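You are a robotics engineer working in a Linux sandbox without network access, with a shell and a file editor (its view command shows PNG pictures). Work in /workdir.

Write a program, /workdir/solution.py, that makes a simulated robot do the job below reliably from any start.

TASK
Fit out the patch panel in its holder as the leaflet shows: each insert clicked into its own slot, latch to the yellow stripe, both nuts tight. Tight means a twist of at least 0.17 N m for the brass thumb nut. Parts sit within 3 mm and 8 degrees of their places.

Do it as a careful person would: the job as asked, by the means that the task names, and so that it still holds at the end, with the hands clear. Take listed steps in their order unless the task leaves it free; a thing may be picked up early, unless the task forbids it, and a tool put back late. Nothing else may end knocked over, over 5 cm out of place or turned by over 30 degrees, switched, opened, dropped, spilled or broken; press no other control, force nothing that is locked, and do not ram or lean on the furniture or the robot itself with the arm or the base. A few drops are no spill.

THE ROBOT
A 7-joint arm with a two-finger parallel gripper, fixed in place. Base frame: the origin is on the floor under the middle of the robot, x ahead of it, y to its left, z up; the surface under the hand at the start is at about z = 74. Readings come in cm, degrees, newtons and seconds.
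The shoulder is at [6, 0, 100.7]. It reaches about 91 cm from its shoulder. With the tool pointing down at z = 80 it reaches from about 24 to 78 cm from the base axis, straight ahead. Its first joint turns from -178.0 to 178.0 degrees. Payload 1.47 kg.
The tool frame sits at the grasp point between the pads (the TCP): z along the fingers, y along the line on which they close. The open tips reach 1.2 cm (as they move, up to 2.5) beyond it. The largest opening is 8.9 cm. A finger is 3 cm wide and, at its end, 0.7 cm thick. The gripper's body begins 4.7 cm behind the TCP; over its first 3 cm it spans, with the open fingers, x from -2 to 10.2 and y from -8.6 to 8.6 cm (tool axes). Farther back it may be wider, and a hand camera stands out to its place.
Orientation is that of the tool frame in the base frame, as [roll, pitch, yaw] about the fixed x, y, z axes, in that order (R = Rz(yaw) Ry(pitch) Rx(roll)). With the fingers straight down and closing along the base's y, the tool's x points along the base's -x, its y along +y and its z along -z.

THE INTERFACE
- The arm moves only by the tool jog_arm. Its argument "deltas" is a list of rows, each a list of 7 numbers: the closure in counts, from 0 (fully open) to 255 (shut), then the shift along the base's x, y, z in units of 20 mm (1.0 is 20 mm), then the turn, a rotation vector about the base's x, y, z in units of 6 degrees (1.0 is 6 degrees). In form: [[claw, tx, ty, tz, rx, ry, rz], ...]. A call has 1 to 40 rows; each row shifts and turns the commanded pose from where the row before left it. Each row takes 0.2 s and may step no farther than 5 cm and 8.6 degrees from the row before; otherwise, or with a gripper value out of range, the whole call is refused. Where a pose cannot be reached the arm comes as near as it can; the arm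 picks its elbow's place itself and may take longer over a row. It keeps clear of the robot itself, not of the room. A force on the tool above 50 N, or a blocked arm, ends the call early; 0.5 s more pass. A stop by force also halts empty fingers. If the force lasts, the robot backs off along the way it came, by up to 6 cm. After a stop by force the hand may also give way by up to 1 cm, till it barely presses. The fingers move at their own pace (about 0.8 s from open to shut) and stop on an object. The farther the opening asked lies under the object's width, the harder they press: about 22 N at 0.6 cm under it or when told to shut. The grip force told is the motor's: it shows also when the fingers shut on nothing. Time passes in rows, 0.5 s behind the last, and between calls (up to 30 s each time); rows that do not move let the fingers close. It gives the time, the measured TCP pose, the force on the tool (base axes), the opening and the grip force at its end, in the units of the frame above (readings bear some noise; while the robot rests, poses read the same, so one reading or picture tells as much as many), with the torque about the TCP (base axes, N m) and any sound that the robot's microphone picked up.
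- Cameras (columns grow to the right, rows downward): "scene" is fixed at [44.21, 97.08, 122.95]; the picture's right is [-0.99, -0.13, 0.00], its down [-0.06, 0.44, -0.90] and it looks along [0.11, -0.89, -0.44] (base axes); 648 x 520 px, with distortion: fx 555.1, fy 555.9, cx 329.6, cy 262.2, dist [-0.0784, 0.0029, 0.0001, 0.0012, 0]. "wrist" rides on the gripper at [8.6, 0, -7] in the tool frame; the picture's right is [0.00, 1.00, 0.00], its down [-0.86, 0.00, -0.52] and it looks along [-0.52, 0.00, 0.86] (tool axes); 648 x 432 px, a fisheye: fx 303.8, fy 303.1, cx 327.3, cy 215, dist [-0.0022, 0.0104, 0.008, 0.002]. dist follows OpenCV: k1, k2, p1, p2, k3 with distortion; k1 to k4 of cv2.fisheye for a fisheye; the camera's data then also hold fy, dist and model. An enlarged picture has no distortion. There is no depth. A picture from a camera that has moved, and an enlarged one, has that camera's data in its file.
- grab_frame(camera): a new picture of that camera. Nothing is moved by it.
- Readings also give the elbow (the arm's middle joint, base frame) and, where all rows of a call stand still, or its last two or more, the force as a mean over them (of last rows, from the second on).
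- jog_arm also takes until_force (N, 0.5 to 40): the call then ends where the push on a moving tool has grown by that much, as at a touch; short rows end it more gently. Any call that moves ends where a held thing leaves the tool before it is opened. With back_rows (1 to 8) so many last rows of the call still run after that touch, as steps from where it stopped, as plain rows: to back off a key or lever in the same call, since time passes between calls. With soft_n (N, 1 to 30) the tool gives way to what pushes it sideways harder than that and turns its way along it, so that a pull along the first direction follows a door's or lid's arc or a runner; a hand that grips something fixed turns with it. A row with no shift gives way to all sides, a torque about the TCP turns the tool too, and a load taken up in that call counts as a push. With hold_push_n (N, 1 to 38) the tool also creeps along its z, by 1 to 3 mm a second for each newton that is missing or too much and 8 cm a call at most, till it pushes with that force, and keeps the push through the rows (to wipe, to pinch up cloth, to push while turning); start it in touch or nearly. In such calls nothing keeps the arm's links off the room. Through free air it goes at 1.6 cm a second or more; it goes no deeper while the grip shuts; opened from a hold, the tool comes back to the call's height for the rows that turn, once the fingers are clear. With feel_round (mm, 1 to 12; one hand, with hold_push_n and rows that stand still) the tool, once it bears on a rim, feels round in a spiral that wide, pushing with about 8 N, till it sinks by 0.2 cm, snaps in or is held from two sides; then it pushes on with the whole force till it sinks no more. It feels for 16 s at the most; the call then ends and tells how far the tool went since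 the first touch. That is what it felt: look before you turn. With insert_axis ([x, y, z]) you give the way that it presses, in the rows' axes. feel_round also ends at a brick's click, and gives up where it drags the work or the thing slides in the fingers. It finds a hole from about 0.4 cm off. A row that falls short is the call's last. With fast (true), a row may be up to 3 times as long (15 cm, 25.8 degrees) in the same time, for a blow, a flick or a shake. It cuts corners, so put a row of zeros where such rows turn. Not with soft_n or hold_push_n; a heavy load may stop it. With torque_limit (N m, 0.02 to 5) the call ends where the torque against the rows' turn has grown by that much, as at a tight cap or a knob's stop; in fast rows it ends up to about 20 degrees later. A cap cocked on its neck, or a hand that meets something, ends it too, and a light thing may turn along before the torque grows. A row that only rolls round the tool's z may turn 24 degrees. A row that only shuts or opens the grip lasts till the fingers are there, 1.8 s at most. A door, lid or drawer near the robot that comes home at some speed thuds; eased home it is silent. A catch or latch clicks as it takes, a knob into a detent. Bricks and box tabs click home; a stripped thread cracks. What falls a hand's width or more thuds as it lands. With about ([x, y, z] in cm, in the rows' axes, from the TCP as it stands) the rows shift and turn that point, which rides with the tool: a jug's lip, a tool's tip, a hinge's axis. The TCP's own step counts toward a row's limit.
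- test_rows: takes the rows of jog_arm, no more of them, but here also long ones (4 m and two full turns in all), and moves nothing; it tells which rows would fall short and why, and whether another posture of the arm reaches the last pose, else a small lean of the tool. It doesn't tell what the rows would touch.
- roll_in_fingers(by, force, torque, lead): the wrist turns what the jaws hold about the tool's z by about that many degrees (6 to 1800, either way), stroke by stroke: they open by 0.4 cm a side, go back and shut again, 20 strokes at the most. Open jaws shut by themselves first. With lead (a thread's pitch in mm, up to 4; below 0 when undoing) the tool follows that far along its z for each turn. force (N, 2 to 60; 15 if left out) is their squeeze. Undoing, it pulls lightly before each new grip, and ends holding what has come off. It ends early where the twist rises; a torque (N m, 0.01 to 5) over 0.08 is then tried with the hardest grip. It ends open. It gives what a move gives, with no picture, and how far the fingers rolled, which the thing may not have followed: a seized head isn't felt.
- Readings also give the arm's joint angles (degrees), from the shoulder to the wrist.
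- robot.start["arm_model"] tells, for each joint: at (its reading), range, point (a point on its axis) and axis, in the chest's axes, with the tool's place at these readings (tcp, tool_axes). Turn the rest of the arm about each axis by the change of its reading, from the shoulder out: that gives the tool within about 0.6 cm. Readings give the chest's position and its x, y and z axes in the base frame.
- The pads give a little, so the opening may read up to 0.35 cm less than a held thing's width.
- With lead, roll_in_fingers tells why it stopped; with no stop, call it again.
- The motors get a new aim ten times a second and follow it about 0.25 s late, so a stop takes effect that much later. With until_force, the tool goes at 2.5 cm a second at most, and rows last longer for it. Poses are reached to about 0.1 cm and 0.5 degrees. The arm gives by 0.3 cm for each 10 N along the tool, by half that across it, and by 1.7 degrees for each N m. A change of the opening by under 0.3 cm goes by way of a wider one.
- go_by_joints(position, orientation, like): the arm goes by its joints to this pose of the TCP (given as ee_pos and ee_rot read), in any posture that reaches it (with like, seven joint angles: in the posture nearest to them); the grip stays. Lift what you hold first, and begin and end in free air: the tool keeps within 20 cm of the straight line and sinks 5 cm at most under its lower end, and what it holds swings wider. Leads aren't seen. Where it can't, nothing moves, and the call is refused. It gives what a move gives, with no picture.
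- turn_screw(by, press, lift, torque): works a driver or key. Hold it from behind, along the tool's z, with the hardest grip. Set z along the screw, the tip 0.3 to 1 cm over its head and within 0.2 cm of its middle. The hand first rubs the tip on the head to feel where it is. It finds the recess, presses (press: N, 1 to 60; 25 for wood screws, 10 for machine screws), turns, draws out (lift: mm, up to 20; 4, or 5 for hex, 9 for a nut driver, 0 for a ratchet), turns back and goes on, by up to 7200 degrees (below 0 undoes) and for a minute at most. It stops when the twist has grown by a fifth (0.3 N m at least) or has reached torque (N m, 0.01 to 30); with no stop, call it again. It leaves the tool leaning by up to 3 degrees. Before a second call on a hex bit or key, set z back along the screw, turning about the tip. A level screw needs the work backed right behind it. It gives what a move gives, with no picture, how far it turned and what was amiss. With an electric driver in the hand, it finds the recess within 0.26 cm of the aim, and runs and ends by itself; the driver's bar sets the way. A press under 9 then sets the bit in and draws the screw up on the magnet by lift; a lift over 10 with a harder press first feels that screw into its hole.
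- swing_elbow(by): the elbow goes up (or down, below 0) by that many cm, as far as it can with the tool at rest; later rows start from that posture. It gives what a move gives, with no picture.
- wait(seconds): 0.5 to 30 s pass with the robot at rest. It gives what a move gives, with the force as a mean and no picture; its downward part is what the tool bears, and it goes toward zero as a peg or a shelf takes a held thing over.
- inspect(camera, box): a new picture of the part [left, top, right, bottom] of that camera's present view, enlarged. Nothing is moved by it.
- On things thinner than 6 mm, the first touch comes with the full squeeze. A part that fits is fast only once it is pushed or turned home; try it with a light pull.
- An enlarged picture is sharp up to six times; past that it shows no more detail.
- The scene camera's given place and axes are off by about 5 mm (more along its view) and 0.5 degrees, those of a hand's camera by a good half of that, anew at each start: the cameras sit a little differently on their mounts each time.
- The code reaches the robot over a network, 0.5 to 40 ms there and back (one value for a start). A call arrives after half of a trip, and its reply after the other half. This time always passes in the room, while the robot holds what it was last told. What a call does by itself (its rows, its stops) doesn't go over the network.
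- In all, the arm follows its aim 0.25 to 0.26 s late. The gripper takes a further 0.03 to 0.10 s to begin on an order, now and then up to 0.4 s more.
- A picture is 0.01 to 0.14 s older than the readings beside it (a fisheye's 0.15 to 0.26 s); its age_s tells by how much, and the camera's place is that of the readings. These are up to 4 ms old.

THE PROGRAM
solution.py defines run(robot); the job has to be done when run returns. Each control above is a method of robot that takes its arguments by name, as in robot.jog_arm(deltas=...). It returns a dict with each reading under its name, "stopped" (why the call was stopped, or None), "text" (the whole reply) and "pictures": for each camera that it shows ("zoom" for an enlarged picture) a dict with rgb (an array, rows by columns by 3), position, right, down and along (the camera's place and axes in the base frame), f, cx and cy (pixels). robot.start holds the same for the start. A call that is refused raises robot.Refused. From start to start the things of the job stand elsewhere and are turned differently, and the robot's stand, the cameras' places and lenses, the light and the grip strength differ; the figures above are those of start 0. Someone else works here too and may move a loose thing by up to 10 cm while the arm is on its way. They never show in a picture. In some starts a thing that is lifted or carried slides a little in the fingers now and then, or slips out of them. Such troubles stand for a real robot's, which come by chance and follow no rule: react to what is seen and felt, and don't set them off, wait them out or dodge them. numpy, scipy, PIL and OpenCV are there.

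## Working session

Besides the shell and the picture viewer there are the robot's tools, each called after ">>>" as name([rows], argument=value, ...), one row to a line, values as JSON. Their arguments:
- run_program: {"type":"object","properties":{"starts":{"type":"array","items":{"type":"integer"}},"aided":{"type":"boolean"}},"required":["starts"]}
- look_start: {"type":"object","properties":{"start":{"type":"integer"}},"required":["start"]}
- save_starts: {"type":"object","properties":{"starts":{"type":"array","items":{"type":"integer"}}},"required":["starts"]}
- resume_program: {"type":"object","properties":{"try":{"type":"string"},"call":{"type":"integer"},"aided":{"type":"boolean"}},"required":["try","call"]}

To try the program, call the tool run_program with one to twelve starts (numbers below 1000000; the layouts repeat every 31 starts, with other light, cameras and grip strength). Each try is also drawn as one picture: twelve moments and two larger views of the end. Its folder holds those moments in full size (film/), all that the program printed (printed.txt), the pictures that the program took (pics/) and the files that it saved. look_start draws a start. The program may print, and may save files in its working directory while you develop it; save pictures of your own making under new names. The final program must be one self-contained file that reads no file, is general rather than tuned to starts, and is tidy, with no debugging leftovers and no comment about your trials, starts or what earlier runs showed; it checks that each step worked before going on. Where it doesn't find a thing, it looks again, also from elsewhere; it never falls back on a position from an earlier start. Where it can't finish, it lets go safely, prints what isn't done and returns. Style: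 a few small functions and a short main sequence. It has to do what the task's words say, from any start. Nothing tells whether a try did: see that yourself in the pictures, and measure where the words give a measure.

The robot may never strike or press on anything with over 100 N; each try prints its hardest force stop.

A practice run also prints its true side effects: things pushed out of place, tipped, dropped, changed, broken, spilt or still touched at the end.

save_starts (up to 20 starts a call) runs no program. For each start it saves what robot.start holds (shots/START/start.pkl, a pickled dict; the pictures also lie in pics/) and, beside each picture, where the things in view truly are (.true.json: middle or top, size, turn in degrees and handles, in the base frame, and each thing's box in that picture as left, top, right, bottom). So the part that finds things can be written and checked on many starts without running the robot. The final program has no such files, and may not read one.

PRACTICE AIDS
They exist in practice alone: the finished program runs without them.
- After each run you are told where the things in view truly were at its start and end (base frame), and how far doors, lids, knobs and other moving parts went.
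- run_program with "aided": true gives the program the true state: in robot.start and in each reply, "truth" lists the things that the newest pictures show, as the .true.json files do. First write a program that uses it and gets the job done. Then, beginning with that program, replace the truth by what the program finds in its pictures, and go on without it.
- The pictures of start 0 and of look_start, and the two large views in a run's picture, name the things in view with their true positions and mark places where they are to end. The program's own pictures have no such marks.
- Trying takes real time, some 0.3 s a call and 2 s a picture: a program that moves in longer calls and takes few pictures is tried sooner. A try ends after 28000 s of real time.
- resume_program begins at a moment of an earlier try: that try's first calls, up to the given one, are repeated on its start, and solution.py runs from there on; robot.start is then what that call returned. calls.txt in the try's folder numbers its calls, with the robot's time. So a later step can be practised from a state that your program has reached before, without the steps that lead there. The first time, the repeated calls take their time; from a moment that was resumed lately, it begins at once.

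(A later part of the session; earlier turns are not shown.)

>>> run_program(starts=[233,235,237,238,241,244], aided=true)

```text
start 233: the program ran to its end; ended at 298 s after 111 calls; force stops 0; side effects: none; picture: runs/031_start233/film.png
truly, at the start (base frame, cm): cable bar middle [45.1, 21.8, 74.5], turned 0.0 degrees; long spacer middle [60.3, 30.0, 75.8], turned 6.0 degrees; long spacer middle [61.4, 2.0, 75.8], turned -76.0 degrees; blue keystone jack middle [68.8, -16.5, 75.6], turned -177.0 degrees; yellow keystone jack middle [61.2, 25.8, 75.6], turned -102.0 degrees; blank insert middle [73.6, -10.9, 75.2], turned -31.0 degrees; red keystone jack middle [65.7, 35.9, 75.6], turned -103.0 degrees; green keystone jack middle [55.1, 14.0, 75.6], turned 59.0 degrees; white keystone jack middle [52.5, 6.3, 75.6], turned 89.0 degrees; blank insert middle [74.5, 21.0, 75.2], turned 98.0 degrees; orange keystone jack middle [53.8, 29.4, 75.6], turned 173.0 degrees; brass thumb nut middle [59.7, 14.8, 74.7], turned 146.0 degrees; brass thumb nut middle [44.5, -7.2, 74.7], turned 1.0 degrees; patch panel middle [67.5, 11.0, 78.6], turned -90.0 degrees
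truly, at the end (base frame, cm): cable bar middle [39.9, 15.7, 74.5], turned 31.0 degrees; long spacer middle [60.3, 30.0, 75.8], turned 6.0 degrees; long spacer middle [61.4, 2.0, 75.8], turned -76.0 degrees; blue keystone jack middle [68.8, -16.5, 75.6], turned -177.0 degrees; yellow keystone jack middle [61.2, 25.8, 75.6], turned -102.0 degrees; blank insert middle [73.6, -10.9, 75.2], turned -31.0 degrees; red keystone jack middle [65.7, 35.9, 75.6], turned -103.0 degrees; green keystone jack middle [55.1, 14.0, 75.6], turned 59.0 degrees; white keystone jack middle [52.5, 6.3, 75.6], turned 89.0 degrees; blank insert middle [74.5, 21.0, 75.2], turned 98.0 degrees; orange keystone jack middle [53.8, 29.4, 75.6], turned 173.0 degrees; brass thumb nut middle [59.7, 14.8, 74.7], turned 146.0 degrees; brass thumb nut middle [44.5, -7.2, 74.7], turned 1.0 degrees; patch panel middle [67.5, 11.0, 78.6], turned -90.0 degrees; red t-shirt middle [51.9, 63.0, 77.3]
truly, parts that move: first orange patch plug latch turns from 0 (shut) to 8 (open) degrees: -0 at the start, -0 to -0 on the way, -0 at the end
dropped, room 5.9 [([39.9, 15.9, 74.5], 0)]
retrieved [([39.9, 15.9, 74.5], 0)]
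dropped, room 5.9 [([40.0, 15.6, 74.5], 0)]
retrieved [([40.0, 15.6, 74.5], 0)]
dropped, room 5.9 [([39.9, 15.7, 74.5], 0)]
retrieved [([39.9, 15.7, 74.5], 0)]
calls 111 sim 298.0 real 475 cpu 137 MB 321

start 235: the program ran to its end; ended at 310 s after 120 calls; force stops 0; side effects: none; picture: runs/031_start235/film.png
truly, at the start (base frame, cm): cable bar middle [58.1, 1.6, 74.5], turned 178.0 degrees; long spacer middle [72.8, 42.5, 75.8], turned 59.0 degrees; long spacer middle [75.9, -1.8, 75.8], turned -21.0 degrees; blue keystone jack middle [71.3, -4.1, 75.6], turned 153.0 degrees; yellow keystone jack middle [50.0, 24.6, 75.6], turned -11.0 degrees; blank insert middle [41.8, 5.4, 75.2], turned 145.0 degrees; red keystone jack middle [40.6, 38.6, 75.6], turned 151.0 degrees; green keystone jack middle [58.9, 25.9, 75.6], turned 110.0 degrees; white keystone jack middle [75.4, 16.5, 75.6], turned 120.0 degrees; blank insert middle [39.2, 27.7, 75.2], turned -131.0 degrees; orange keystone jack middle [56.6, 41.8, 75.6], turned -133.0 degrees; brass thumb nut middle [74.5, 29.2, 74.7], turned 140.0 degrees; brass thumb nut middle [56.3, 13.9, 74.7], turned 90.0 degrees; red t-shirt middle [51.9, 73.0, 77.3]
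truly, at the end (base frame, cm): cable bar middle [46.1, 10.7, 74.5], turned -30.0 degrees; long spacer middle [72.8, 42.5, 75.8], turned 59.0 degrees; long spacer middle [75.9, -1.8, 75.8], turned -21.0 degrees; blue keystone jack middle [71.3, -4.1, 75.6], turned 153.0 degrees; yellow keystone jack middle [50.0, 24.6, 75.6], turned -11.0 degrees; blank insert middle [41.8, 5.4, 75.2], turned 145.0 degrees; red keystone jack middle [40.6, 38.6, 75.6], turned 151.0 degrees; green keystone jack middle [58.9, 25.9, 75.6], turned 110.0 degrees; white keystone jack middle [75.4, 16.5, 75.6], turned 120.0 degrees; blank insert middle [39.2, 27.7, 75.2], turned -131.0 degrees; orange keystone jack middle [56.6, 41.8, 75.6], turned -133.0 degrees; brass thumb nut middle [74.5, 29.2, 74.7], turned 140.0 degrees; brass thumb nut middle [56.3, 13.9, 74.7], turned 90.0 degrees; patch panel middle [67.5, 21.0, 78.6], turned -90.0 degrees
truly, parts that move: first orange patch plug latch turns from 0 (shut) to 8 (open) degrees: -0 at the start, -0 to -0 on the way, -0 at the end; second orange patch plug latch turns from 0 (shut) to 8 (open) degrees: -0 at the start, -0 to -0 on the way, -0 at the end
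dropped, room 5.2 [([43.8, 11.1, 74.5], 0)]
retrieved [([43.8, 11.1, 74.5], 0)]
dropped, room 5.2 [([46.1, 10.6, 74.5], 0)]
retrieved [([46.1, 10.6, 74.5], 0)]
dropped, room 5.2 [([46.1, 10.7, 74.5], 0)]
retrieved [([46.1, 10.7, 74.5], 0)]
calls 120 sim 309.6 real 470 cpu 122 MB 313

start 237: the program ran to its end; ended at 465 s after 164 calls; force stops 0; side effects: none; picture: runs/031_start237/film.png
truly, at the start (base frame, cm): cable bar middle [60.9, 20.8, 74.5], turned -89.0 degrees; long spacer middle [75.0, 15.0, 75.8], turned 81.0 degrees; long spacer middle [57.0, 11.9, 75.8], turned 65.0 degrees; blue keystone jack middle [49.6, 5.3, 75.6], turned -123.0 degrees; yellow keystone jack middle [67.8, 31.9, 75.6], turned 163.0 degrees; blank insert middle [75.7, 8.3, 75.2], turned -59.0 degrees; red keystone jack middle [74.4, 37.0, 75.6], turned -96.0 degrees; green keystone jack middle [57.5, -13.1, 75.6], turned 119.0 degrees; white keystone jack middle [54.0, 1.4, 75.6], turned 83.0 degrees; blank insert middle [55.8, 29.6, 75.2], turned -110.0 degrees; orange keystone jack middle [75.1, -2.6, 75.6], turned 70.0 degrees; brass thumb nut middle [56.7, 41.1, 74.7], turned 163.0 degrees; brass thumb nut middle [65.6, -17.7, 74.7], turned -8.0 degrees; orange patch lead middle [59.5, -27.3, 74.3]; first orange patch plug middle [69.1, -22.7, 74.5], turned -90.0 degrees; first orange patch plug latch middle [70.5, -22.7, 75.0], turned to -0.0 degrees (shut 0.0, open 8.0)
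truly, at the end (base frame, cm): cable bar middle [39.7, 23.7, 74.5], turned 149.0 degrees; long spacer middle [75.0, 15.0, 75.8], turned 81.0 degrees; long spacer middle [57.0, 11.9, 75.8], turned 65.0 degrees; blue keystone jack middle [49.6, 5.3, 75.6], turned -123.0 degrees; yellow keystone jack middle [67.8, 31.9, 75.6], turned 163.0 degrees; blank insert middle [75.7, 8.3, 75.2], turned -59.0 degrees; red keystone jack middle [74.4, 37.0, 75.6], turned -96.0 degrees; green keystone jack middle [57.5, -13.1, 75.6], turned 119.0 degrees; white keystone jack middle [54.0, 1.4, 75.6], turned 83.0 degrees; blank insert middle [55.8, 29.6, 75.2], turned -110.0 degrees; orange keystone jack middle [75.1, -2.6, 75.6], turned 70.0 degrees; brass thumb nut middle [56.7, 41.1, 74.7], turned 163.0 degrees; brass thumb nut middle [65.6, -17.7, 74.7], turned -8.0 degrees; patch panel middle [67.5, 16.0, 78.6], turned -90.0 degrees
truly, parts that move: first orange patch plug latch turns from 0 (shut) to 8 (open) degrees: -0 at the start, -0 to -0 on the way, -0 at the end
dropped, room 8.0 [([39.9, 23.6, 74.5], 0)]
retrieved [([39.9, 23.6, 74.5], 0)]
dropped, room 7.9 [([39.8, 23.5, 74.5], 0)]
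retrieved [([39.8, 23.5, 74.5], 0)]
dropped, room 7.9 [([39.7, 23.7, 74.5], 0)]
retrieved [([39.7, 23.7, 74.5], 0)]
calls 164 sim 464.7 real 658 cpu 176 MB 314

start 238: the program ran to its end; ended at 282 s after 111 calls; force stops 0; side effects: none; picture: runs/031_start238/film.png
truly, at the start (base frame, cm): cable bar middle [68.8, 21.2, 74.5], turned -90.0 degrees; long spacer middle [54.5, 43.8, 75.8], turned 132.0 degrees; long spacer middle [46.0, 33.0, 75.8], turned 112.0 degrees; blue keystone jack middle [47.0, 16.5, 75.6], turned 62.0 degrees; yellow keystone jack middle [53.6, 28.4, 75.6], turned 149.0 degrees; blank insert middle [54.1, -0.5, 75.2], turned -120.0 degrees; red keystone jack middle [64.6, 42.1, 75.6], turned -22.0 degrees; green keystone jack middle [76.3, 3.0, 75.6], turned 158.0 degrees; white keystone jack middle [57.0, 4.0, 75.6], turned -33.0 degrees; blank insert middle [44.8, 28.1, 75.2], turned 160.0 degrees; orange keystone jack middle [61.9, 47.7, 75.6], turned 51.0 degrees; brass thumb nut middle [69.8, 41.2, 74.7], turned -54.0 degrees; brass thumb nut middle [80.9, 3.2, 74.7], turned -37.0 degrees; orange patch lead middle [54.5, -17.3, 74.3]; first orange patch plug middle [64.1, -12.7, 74.5], turned -90.0 degrees; second orange patch plug middle [64.1, -21.9, 74.5], turned -90.0 degrees
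truly, at the end (base frame, cm): cable bar middle [34.7, 42.7, 74.5], turned -148.0 degrees; long spacer middle [54.5, 43.8, 75.8], turned 132.0 degrees; long spacer middle [46.0, 33.0, 75.8], turned 112.0 degrees; blue keystone jack middle [47.0, 16.5, 75.6], turned 62.0 degrees; yellow keystone jack middle [53.6, 28.4, 75.6], turned 149.0 degrees; blank insert middle [54.1, -0.5, 75.2], turned -120.0 degrees; red keystone jack middle [64.6, 42.1, 75.6], turned -22.0 degrees; green keystone jack middle [76.3, 3.0, 75.6], turned 158.0 degrees; white keystone jack middle [57.0, 4.0, 75.6], turned -33.0 degrees; blank insert middle [44.8, 28.1, 75.2], turned 160.0 degrees; orange keystone jack middle [61.9, 47.7, 75.6], turned 51.0 degrees; brass thumb nut middle [69.8, 41.2, 74.7], turned -54.0 degrees; brass thumb nut middle [80.9, 3.2, 74.7], turned -37.0 degrees; patch panel middle [62.5, 26.0, 78.6], turned -90.0 degrees
truly, parts that move: first orange patch plug latch turns from 0 (shut) to 8 (open) degrees: -0 at the start, -0 to -0 on the way, -0 at the end; second orange patch plug latch turns from 0 (shut) to 8 (open) degrees: -0 at the start, -0 to -0 on the way, -0 at the end
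dropped, room 8.1 [([35.1, 42.2, 74.5], 0)]
retrieved [([35.1, 42.2, 74.5], 0)]
dropped, room 8.2 [([35.0, 42.2, 74.5], 0)]
retrieved [([35.0, 42.2, 74.5], 0)]
dropped, room 8.2 [([34.7, 42.7, 74.5], 0)]
retrieved [([34.7, 42.7, 74.5], 0)]
calls 111 sim 281.7 real 426 cpu 100 MB 315

start 241: the program ran to its end; ended at 331 s after 124 calls; force stops 0; side effects: none; picture: runs/031_start241/film.png
truly, at the start (base frame, cm): cable bar middle [37.9, 33.9, 74.5], turned -142.0 degrees; long spacer middle [63.2, 40.6, 75.8], turned 35.0 degrees; long spacer middle [56.0, 18.7, 75.8], turned -20.0 degrees; blue keystone jack middle [75.1, 0.3, 75.6], turned 71.0 degrees; yellow keystone jack middle [55.4, 10.3, 75.6], turned -54.0 degrees; blank insert middle [48.5, -7.6, 75.2], turned 6.0 degrees; red keystone jack middle [64.9, 48.6, 75.6], turned 91.0 degrees; green keystone jack middle [50.6, 20.9, 75.6], turned -129.0 degrees; white keystone jack middle [50.8, 1.9, 75.6], turned -86.0 degrees; blank insert middle [44.1, 20.0, 75.2], turned 99.0 degrees; orange keystone jack middle [71.7, 6.9, 75.6], turned -113.0 degrees; brass thumb nut middle [67.7, 40.8, 74.7], turned -67.0 degrees; brass thumb nut middle [66.4, 2.6, 74.7], turned 61.0 degrees; patch panel middle [62.5, 21.0, 78.6], turned -90.0 degrees
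truly, at the end (base frame, cm): cable bar middle [36.0, 33.2, 74.5], turned 177.0 degrees; long spacer middle [63.2, 40.6, 75.8], turned 35.0 degrees; long spacer middle [56.0, 18.7, 75.8], turned -20.0 degrees; blue keystone jack middle [75.1, 0.3, 75.6], turned 71.0 degrees; yellow keystone jack middle [55.4, 10.3, 75.6], turned -54.0 degrees; blank insert middle [48.5, -7.6, 75.2], turned 6.0 degrees; red keystone jack middle [64.9, 48.6, 75.6], turned 91.0 degrees; green keystone jack middle [50.6, 20.9, 75.6], turned -129.0 degrees; white keystone jack middle [50.8, 1.9, 75.6], turned -86.0 degrees; blank insert middle [44.1, 20.0, 75.2], turned 99.0 degrees; orange keystone jack middle [71.7, 6.9, 75.6], turned -113.0 degrees; brass thumb nut middle [67.7, 40.8, 74.7], turned -67.0 degrees; brass thumb nut middle [66.4, 2.6, 74.7], turned 61.0 degrees; patch panel middle [62.5, 21.0, 78.6], turned -90.0 degrees; patch panel leaflet middle [87.3, 26.2, 87.3], turned -84.0 degrees; red t-shirt middle [46.9, 73.0, 77.3]
truly, parts that move: first orange patch plug latch turns from 0 (shut) to 8 (open) degrees: -0 at the start, -0 to -0 on the way, -0 at the end; second orange patch plug latch turns from 0 (shut) to 8 (open) degrees: -0 at the start, -0 to -0 on the way, -0 at the end
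trouble the fingers are empty
dropped, room 9.5 [([40.7, 37.7, 74.5], 0)]
retrieved [([40.7, 37.7, 74.5], 0)]
dropped, room 10.0 [([36.0, 33.2, 74.5], 0)]
retrieved [([36.0, 33.2, 74.5], 0)]
calls 124 sim 330.8 real 479 cpu 115 MB 314

start 244: the program ran to its end; ended at 292 s after 108 calls; force stops 0; side effects: none; picture: runs/031_start244/film.png
truly, at the start (base frame, cm): cable bar middle [52.9, 29.0, 74.5], turned -90.0 degrees; long spacer middle [56.6, 31.5, 75.8], turned -96.0 degrees; long spacer middle [50.2, 8.3, 75.8], turned 64.0 degrees; blue keystone jack middle [80.0, 0.6, 75.6], turned -174.0 degrees; yellow keystone jack middle [48.9, 29.5, 75.6], turned 119.0 degrees; blank insert middle [54.6, 9.4, 75.2], turned -115.0 degrees; red keystone jack middle [44.4, 57.7, 75.6], turned -127.0 degrees; green keystone jack middle [67.2, 0.3, 75.6], turned 36.0 degrees; white keystone jack middle [70.0, 21.5, 75.6], turned -107.0 degrees; blank insert middle [64.2, 51.1, 75.2], turned -149.0 degrees; orange keystone jack middle [56.4, 43.8, 75.6], turned 169.0 degrees; brass thumb nut middle [47.9, 45.6, 74.7], turned -66.0 degrees; brass thumb nut middle [38.6, 12.4, 74.7], turned -45.0 degrees; patch panel middle [62.5, 31.0, 78.6], turned -90.0 degrees
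truly, at the end (base frame, cm): cable bar middle [34.8, 23.5, 74.5], turned -31.0 degrees; long spacer middle [56.6, 31.5, 75.8], turned -96.0 degrees; long spacer middle [50.2, 8.3, 75.8], turned 64.0 degrees; blue keystone jack middle [80.0, 0.6, 75.6], turned -174.0 degrees; yellow keystone jack middle [48.9, 29.5, 75.6], turned 119.0 degrees; blank insert middle [54.6, 9.4, 75.2], turned -115.0 degrees; red keystone jack middle [44.4, 57.7, 75.6], turned -127.0 degrees; green keystone jack middle [67.2, 0.3, 75.6], turned 36.0 degrees; white keystone jack middle [70.0, 21.5, 75.6], turned -107.0 degrees; blank insert middle [64.2, 51.1, 75.2], turned -149.0 degrees; orange keystone jack middle [56.4, 43.8, 75.6], turned 169.0 degrees; brass thumb nut middle [47.9, 45.6, 74.7], turned -66.0 degrees; brass thumb nut middle [38.6, 12.4, 74.7], turned -45.0 degrees; patch panel middle [62.5, 31.0, 78.6], turned -90.0 degrees; orange patch lead middle [54.5, -12.3, 74.3]; first orange patch plug middle [64.1, -7.7, 74.5], turned -90.0 degrees
truly, parts that move: first orange patch plug latch turns from 0 (shut) to 8 (open) degrees: -0 at the start, -0 to -0 on the way, -0 at the end; second orange patch plug latch turns from 0 (shut) to 8 (open) degrees: -0 at the start, -0 to -0 on the way, -0 at the end
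dropped, room 7.0 [([34.9, 23.6, 74.5], 0)]
retrieved [([34.9, 23.6, 74.5], 0)]
dropped, room 7.0 [([34.9, 23.7, 74.5], 0)]
retrieved [([34.9, 23.7, 74.5], 0)]
dropped, room 7.0 [([34.8, 23.5, 74.5], 0)]
retrieved [([34.8, 23.5, 74.5], 0)]
calls 108 sim 291.7 real 427 cpu 99 MB 314
```

```bash
cd /workdir && ls && wc -l src/*.py && cat build.sh
```

```text
build.sh
data
dev.py
lib0.py
pics
runs
sheet.py
shots
solution.py
src
start0
tmp
  110 src/a_geom.py
   53 src/b_view.py
  403 src/c_parts.py
  115 src/d_panel.py
  173 src/e_arm.py
  180 src/f_cell.py
  296 src/g_pick.py
  127 src/h_fit.py
  200 src/i_lost.py
   33 src/x_data.py
   76 src/y_debug.py
   41 src/z_main.py
 1807 total
#!/bin/bash
# usage: build.sh [final | extra files...]   (default: the program with the debug wrapper)
cd /workdir
if [ "$1" = final ]; then cat src/[a-w]_*.py src/z_*.py > solution.py
else cat src/[a-w]_*.py src/z_*.py src/y_debug.py "$@" > solution.py; fi
python -c "import ast,sys;ast.parse(open('solution.py').read())" && wc -l solution.py
python -m pyflakes solution.py 2>/dev/null | head
```

```bash
cd /workdir && cp -r src tmp/src_031 && cat src/a_geom.py src/b_view.py src/e_arm.py src/z_main.py
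```

```text
"""Fits out the keystone patch panel as its leaflet shows.

The hand camera finds the panel and is calibrated on the panel's print. Parts are found by
fitting edge models to enlarged pictures. Each part is looked at again before it is gripped,
and the panel again before the part goes in. A part that slips is searched for, stood up and
fitted anew. Lengths are in cm, angles in degrees.
"""
from contextlib import suppress
from dataclasses import dataclass, replace
from functools import lru_cache
from itertools import combinations, product

import cv2
import numpy as np
from scipy import ndimage
from scipy.optimize import least_squares
from scipy.spatial.transform import Rotation

# The panel's frame lies in the middle of its top: x from slot 1 to slot 8, y to the stripe.
SLOT_X = 2.5 * np.arange(8) - 8.75
STUD_X = (-11.3, 11.3)
STUD_HEIGHT = 5.8
PANEL_HEIGHT = 2.2
STRIPE_END, STRIPE_NEAR, STRIPE_FAR = 10.0, 1.5, 1.9
# Each printed digit: its centroid from its slot's middle, and its area.
DIGITS = np.array([[0.034, -1.664, 0.19], [0.006, -1.676, 0.28], [0.006, -1.679, 0.26],
                   [0.021, -1.671, 0.27], [-0.002, -1.668, 0.29], [-0.008, -1.672, 0.32],
                   [-0.013, -1.607, 0.21], [-0.008, -1.661, 0.32]])
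TABLE_ABOUT = 74.0

# The leaflet: each part in its turn, and where it sits on the panel (x, z).
INSERTS = (("red jack", 4), ("yellow jack", 2), ("blue jack", 1), ("orange jack", 8),
           ("white jack", 6), ("green jack", 5), ("blank", 3), ("blank", 7))
STEPS = ([(name, SLOT_X[slot - 1], -0.9) for name, slot in INSERTS]
         + [("spacer", x, 0.0) for x in STUD_X] + [("bar", STUD_X[0], 3.6)]
         + [("nut", x, 4.6) for x in STUD_X])

# The robot.
SHOULDER = np.array([6.0, 0.0, 100.7])
ARM_LENGTH, WRIST_OFFSET, TOOL_LENGTH = 63.9, 7.6, 24.7
CAMERA = np.array([8.6, 0, -7.0])
TIP = 2.53
SHUT = 255


class Trouble(Exception):
    """A step did not work."""


# ---------------------------------------------------------------- poses

def pose(at=(0, 0, 0), yaw=0.0, pitch=0.0, roll=0.0):
    T = np.eye(4)
    T[:3, :3] = Rotation.from_euler("xyz", [roll, pitch, yaw], degrees=True).as_matrix()
    T[:3, 3] = at
    return T


def nudge(values):
    """The pose of a shift and a rotation vector."""
    T = pose(values[:3])
    T[:3, :3] = Rotation.from_rotvec(values[3:6], degrees=True).as_matrix()
    return T


def inverse(T):
    return np.linalg.inv(T)


def place(T, points):
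    return np.asarray(points, float) @ T[:3, :3].T + T[:3, 3]


def raised(T, by):
    return pose((0, 0, by)) @ T


def upright(T, z=None):
    """T without its tilt, and at that height if one is given."""
    return pose((*T[:2, 3], T[2, 3] if z is None else z), heading(T[:3, 0]))


def turn_of(T):
    return Rotation.from_matrix(T[:3, :3]).as_rotvec(degrees=True)


def heading(vector):
    return np.degrees(np.arctan2(vector[1], vector[0]))


def wrapped(angle):
    return (angle + 180) % 360 - 180


def unit(vectors):
    return vectors / (np.linalg.norm(vectors, axis=-1, keepdims=True) + 1e-9)


def apart(A, B):
    """How far two poses lie from each other, seen from above."""
    return np.linalg.norm(A[:2, 3] - B[:2, 3])


def sample(image, pixels):
    """The image's values at these pixels, interpolated."""
    grid = np.float32(pixels).reshape(-1, pixels.shape[-2], 2)
    values = cv2.remap(image, grid, None, cv2.INTER_LINEAR, borderMode=cv2.BORDER_REPLICATE)
    return values.reshape(pixels.shape[:-1] + image.shape[2:])


# ---------------------------------------------------------------- pictures

class View:
    """A picture with its camera; `mount` corrects the camera's stated place."""

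    def __init__(self, picture, mount=np.eye(4)):
        self.data = picture
        self.rgb = np.float32(picture["rgb"])
        self.stated = pose(picture["position"])
        axes = np.transpose([picture["right"], picture["down"], picture["along"]])
        self.stated[:3, :3] = Rotation.from_matrix(axes).as_matrix()
        self.camera = self.stated @ mount

    @property
    def eye(self):
        return self.camera[:3, 3]

    def project(self, points, camera=None):
        data = self.data
        local = place(inverse(self.camera if camera is None else camera), points)
        flat = local[..., :2] / np.maximum(local[..., 2:], 1e-3)
        if data.get("model") == "fisheye":
            radius = np.linalg.norm(flat, axis=-1, keepdims=True) + 1e-9
            angle = np.arctan(radius)
            flat *= angle * np.polyval([*data["dist"][::-1], 1], angle ** 2) / radius
        return flat * [data["f"], data.get("fy", data["f"])] + [data["cx"], data["cy"]]

    def ground(self, pixels, z):
        """Where the rays through these pixels of an enlarged picture meet the height z."""
        flat = (np.asarray(pixels, float) - [self.data["cx"], self.data["cy"]]) / self.data["f"]
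        rays = np.insert(flat, 2, 1, axis=-1) @ self.camera[:3, :3].T
        return self.eye + rays * (z - self.eye[2]) / np.minimum(rays[..., 2:], -1e-3)

    def shows(self, pixels, margin=3):
        size = np.array(self.rgb.shape[1::-1])
        return np.all((pixels >= margin) & (pixels < size - margin), axis=-1)

    def scale(self, point):
        """Pixels to the cm at that point."""
        return self.data["f"] / place(inverse(self.camera), point)[2]

    def flatten(self, frame, xs, ys):
        """The picture as it lies on a grid in that frame's plane, and where it is shown."""
        points = np.stack([*np.meshgrid(xs, ys), np.zeros((len(ys), len(xs)))], axis=-1)
        pixels = self.project(place(frame, points))
        return sample(self.rgb, pixels), self.shows(pixels)


def yellowness(rgb):
    return (np.minimum(rgb[..., 0], 1.3 * rgb[..., 1]) - rgb[..., 2]
            - 2 * np.maximum(rgb[..., 0] - 1.45 * rgb[..., 1], 0))


# ---------------------------------------------------------------- the arm

def hand_down(at, yaw):
    return pose(at, yaw, roll=180)


def lean_and_yaw(T):
    """Splits the tool's orientation into a lean (rotation vector) and a yaw."""
    axis = np.cross([0, 0, -1], T[:3, 2])
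    lean = unit(axis) * np.degrees(np.arctan2(np.linalg.norm(axis), -T[2, 2]))
    return lean, heading((nudge([0, 0, 0, *-lean]) @ T)[:3, 0])


def wrist_of(T):
    """For this tool pose: the arm's stretch, and about where the last joint stands."""
    wrist = place(T, (0, 0, -TOOL_LENGTH))
    inward = place(inverse(T), SHOULDER) * (1, 1, 0)
    stretch = np.linalg.norm(wrist + T[:3, :3] @ unit(inward) * WRIST_OFFSET - SHOULDER)
    return stretch, wrapped(180 - heading(inward))


def in_reach(T):
    """Whether the arm gets there; a bent arm that points the tool outward has its wrist low."""
    stretch, twist = wrist_of(T)
    outward = T[:2, 2] @ unit(T[:2, 3] - SHOULDER[:2])
    return max(22, 75 * outward) < stretch < ARM_LENGTH and abs(twist) < 160


def leaning(towards, lean):
    """The turn that leans a downward tool's tip towards that heading."""
    return pose(yaw=towards) @ pose(pitch=-lean) @ pose(yaw=-towards)


def within_reach(T, pivot=(0, 0, TIP), slack=-0.3):
    """T, leant outward about a point of the tool by as little as the arm's length needs."""
    point = place(T, pivot)
    for lean in np.arange(0, 30, 0.25):
        leant = pose(point) @ leaning(heading(point - SHOULDER), lean) @ pose(-point) @ T
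        if wrist_of(leant)[0] < ARM_LENGTH - slack:
            break
    return leant


def claw_for(opening):
    return float(np.interp(opening, (0, 0.75, 5.4, 8.85), (SHUT, 230, 100, 0)))


class Arm:
    """Moves the tool to absolute poses and keeps the latest readings."""

    def __init__(self, robot):
        self.robot = robot
        self.claw = 0
        self.heard = ""
        self.mount = np.eye(4)
        self.read(robot.start)
        self.aim = self.tool
        self.lens = View(robot.start["pictures"]["wrist"])
        self.to_camera = inverse(self.tool) @ self.lens.stated

    def read(self, reply):
        self.reply = reply
        roll, pitch, yaw = reply["ee_rot"]
        self.tool = pose(reply["ee_pos"], yaw, pitch, roll)
        self.width = reply["width"]
        self.force = np.array(reply.get("mean force", reply["ft_force"]))
        self.twist = reply["joint angles"][6]
        self.heard += str(reply.get("heard", ""))

    @property
    def holding(self):
        return self.claw == SHUT and self.width > 0.5

    def follow(self, path, rest=0, **options):
        """Sends the tool through these poses; tells why it stopped short, if it did."""
        rows = []
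        for T in list(path) + [path[-1] if len(path) else self.aim] * rest:
            turn = turn_of(T @ inverse(self.aim))
            rows.append([self.claw, *(T[:3, 3] - self.aim[:3, 3]) / 2, *turn / 6])
            self.aim = T
        for first in range(0, len(rows), 40):
            self.read(self.robot.jog_arm(deltas=np.array(rows[first:first + 40]).tolist(),
                                         **options))
            if self.reply["stopped"]:
                self.aim = self.tool
            if self.claw == SHUT and not self.holding:
                raise Trouble("the fingers are empty")
            if self.reply["stopped"]:
                return self.reply["stopped"]
        return None

    def line(self, start, goal, twist, step):
        """Poses along a straight line that turn the last joint within its range."""
        (lean0, yaw0), (lean1, yaw1) = lean_and_yaw(start), lean_and_yaw(goal)
        swing = wrapped(heading(goal[:3, 3] - SHOULDER) - heading(start[:3, 3] - SHOULDER))
        about = twist - wrist_of(goal)[1] + swing
        turn = about + wrapped(yaw1 - yaw0 - about)
        shift = goal[:3, 3] - start[:3, 3]
        angle = np.linalg.norm(lean1 - lean0) + abs(turn)
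        count = int(max(np.linalg.norm(shift) / step, angle / 8.3)) + 1
        return [pose(start[:3, 3] + s * shift) @ nudge([0, 0, 0, *(lean0 + s * (lean1 - lean0))])
                @ hand_down((0, 0, 0), yaw0 + s * turn) for s in np.arange(1, count + 1) / count]

    def path(self, goals, step=4.0):
        poses, start, twist = [], self.aim, self.twist
        for goal in goals:
            if not np.allclose(start, goal, atol=1e-4):
                poses += self.line(start, goal, twist, step)
                start, twist = goal, wrist_of(goal)[1]
        return poses

    def move(self, *goals, rest=0):
        """Goes through the goals in free air."""
        for waypoints in (goals, goals[-1:]):
            stopped = self.follow(self.path(waypoints), rest)
            miss = inverse(self.aim) @ self.tool
            if not stopped and np.linalg.norm(np.r_[miss[:3, 3], turn_of(miss) / 5]) < 0.9:
                return
            self.aim = self.tool
            if stopped:
                break
        raise Trouble(f"the arm did not arrive ({stopped or 'out of reach'})")

    def shift(self, goal, force, step=1.0):
        """Goes slowly to a pose nearby; tells whether a touch of that force stopped it."""
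        return self.follow(self.line(self.aim, goal, self.twist, step), rest=1, until_force=force)

    def settle(self, goal, force=6):
        """Goes exactly to a pose nearby; tells whether it got there without a touch."""
        for _ in range(4):
            if self.shift(goal, force):
                return False
            miss = inverse(goal) @ self.tool
            off = place(miss, (0, 0, TIP + 1)) - (0, 0, TIP + 1)
            if np.hypot(*off[:2]) < 0.06 and abs(off[2]) < 0.1:
                break
            self.aim = goal @ nudge(0.7 * np.r_[miss[:3, 3], turn_of(miss)])
        return True

    def grip(self, opening):
        self.claw = claw_for(opening)
        self.follow([], rest=1)

    def face(self, bearing, by_joints_only=False):
        """Goes to a high post that looks out on that bearing, with the elbow up."""
        at = SHOULDER + place(pose(yaw=bearing), (46, 0, 4))
        goal = pose(at) @ leaning(bearing, 15) @ hand_down((0, 0, 0), bearing + 210)
        if not by_joints_only:
            self.move(within_reach(raised(self.aim, max(at[2] - 10 - self.aim[2, 3], 0))), goal)
        angles = Rotation.from_matrix(goal[:3, :3]).as_euler("xyz", degrees=True)
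        like = [bearing, 0, 0, 105, 0, 75, wrist_of(goal)[1]]
        self.read(self.robot.go_by_joints(position=at.tolist(), orientation=angles.tolist(),
                                          like=like))
        self.aim = goal
        self.follow([], rest=4)

    def overview(self):
        return View(self.robot.grab_frame(camera="wrist")["pictures"]["wrist"], self.mount)

    def zoom(self, point, span):
        """An enlarged picture that spans so many cm around the point."""
        camera = self.tool @ self.to_camera @ self.mount
        half = self.lens.data["f"] * np.arctan(span / 2 / np.linalg.norm(point - camera[:3, 3]))
        size = np.array(self.lens.rgb.shape[1::-1])
        half = int(np.clip(half, 54, size.min() / 2))
        corner = np.clip(self.lens.project(point, camera) - half, 0, size - 2 * half).astype(int)
        reply = self.robot.inspect(camera="wrist", box=[*corner.tolist(),
                                                        *(corner + 2 * half).tolist()])
        view = View(reply["pictures"]["zoom"], self.mount)
        view.tool, view.opening, view.subject = self.tool, round(self.width, 1), (point, span)
        return view


# ---------------------------------------------------------------- the job

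def free_hand(cell):
    """Sets down what the hand holds, notes a part that has left it, and draws back."""
    arm = cell.arm
    if cell.held:
        cell.stray = set_down(cell) if arm.holding else let_go(cell)
    elif arm.claw == SHUT:
        arm.grip(arm.width + SPARE)
    arm.move(within_reach(raised(arm.aim, max(cell.table + 13 - arm.aim[2, 3], 0))))


def persist(cell, name, x, z):
    """Fits one part; after a mishap it sets things right and tries again."""
    cell.arm.heard = ""
    for attempt in range(8):
        try:
            if attempt:
                free_hand(cell)
            if cell.stray:
                retrieve(cell, seats_for(name.split()[-1], x, z))
            return fit_part(cell, name, x, z)
        except Trouble as trouble:
            print(f"{name}: {trouble}")
    free_hand(cell)
    raise Trouble(f"the {name} could not be fitted")


def run(robot):
    arm, undone = Arm(robot), list(STEPS)
    try:
        cell = locate_panel(arm)
        cell.survey()
        for step in STEPS:
            if persist(cell, *step):
                undone.remove(step)
        cell.travel(cell.viewpoint(cell.panel[:3, 3], 34))
    except (Trouble, robot.Refused) as trouble:
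        print(f"Stopped: {trouble}.")
    if undone:
        print(f"Not done: {', '.join(name for name, _, _ in undone)}.")
```

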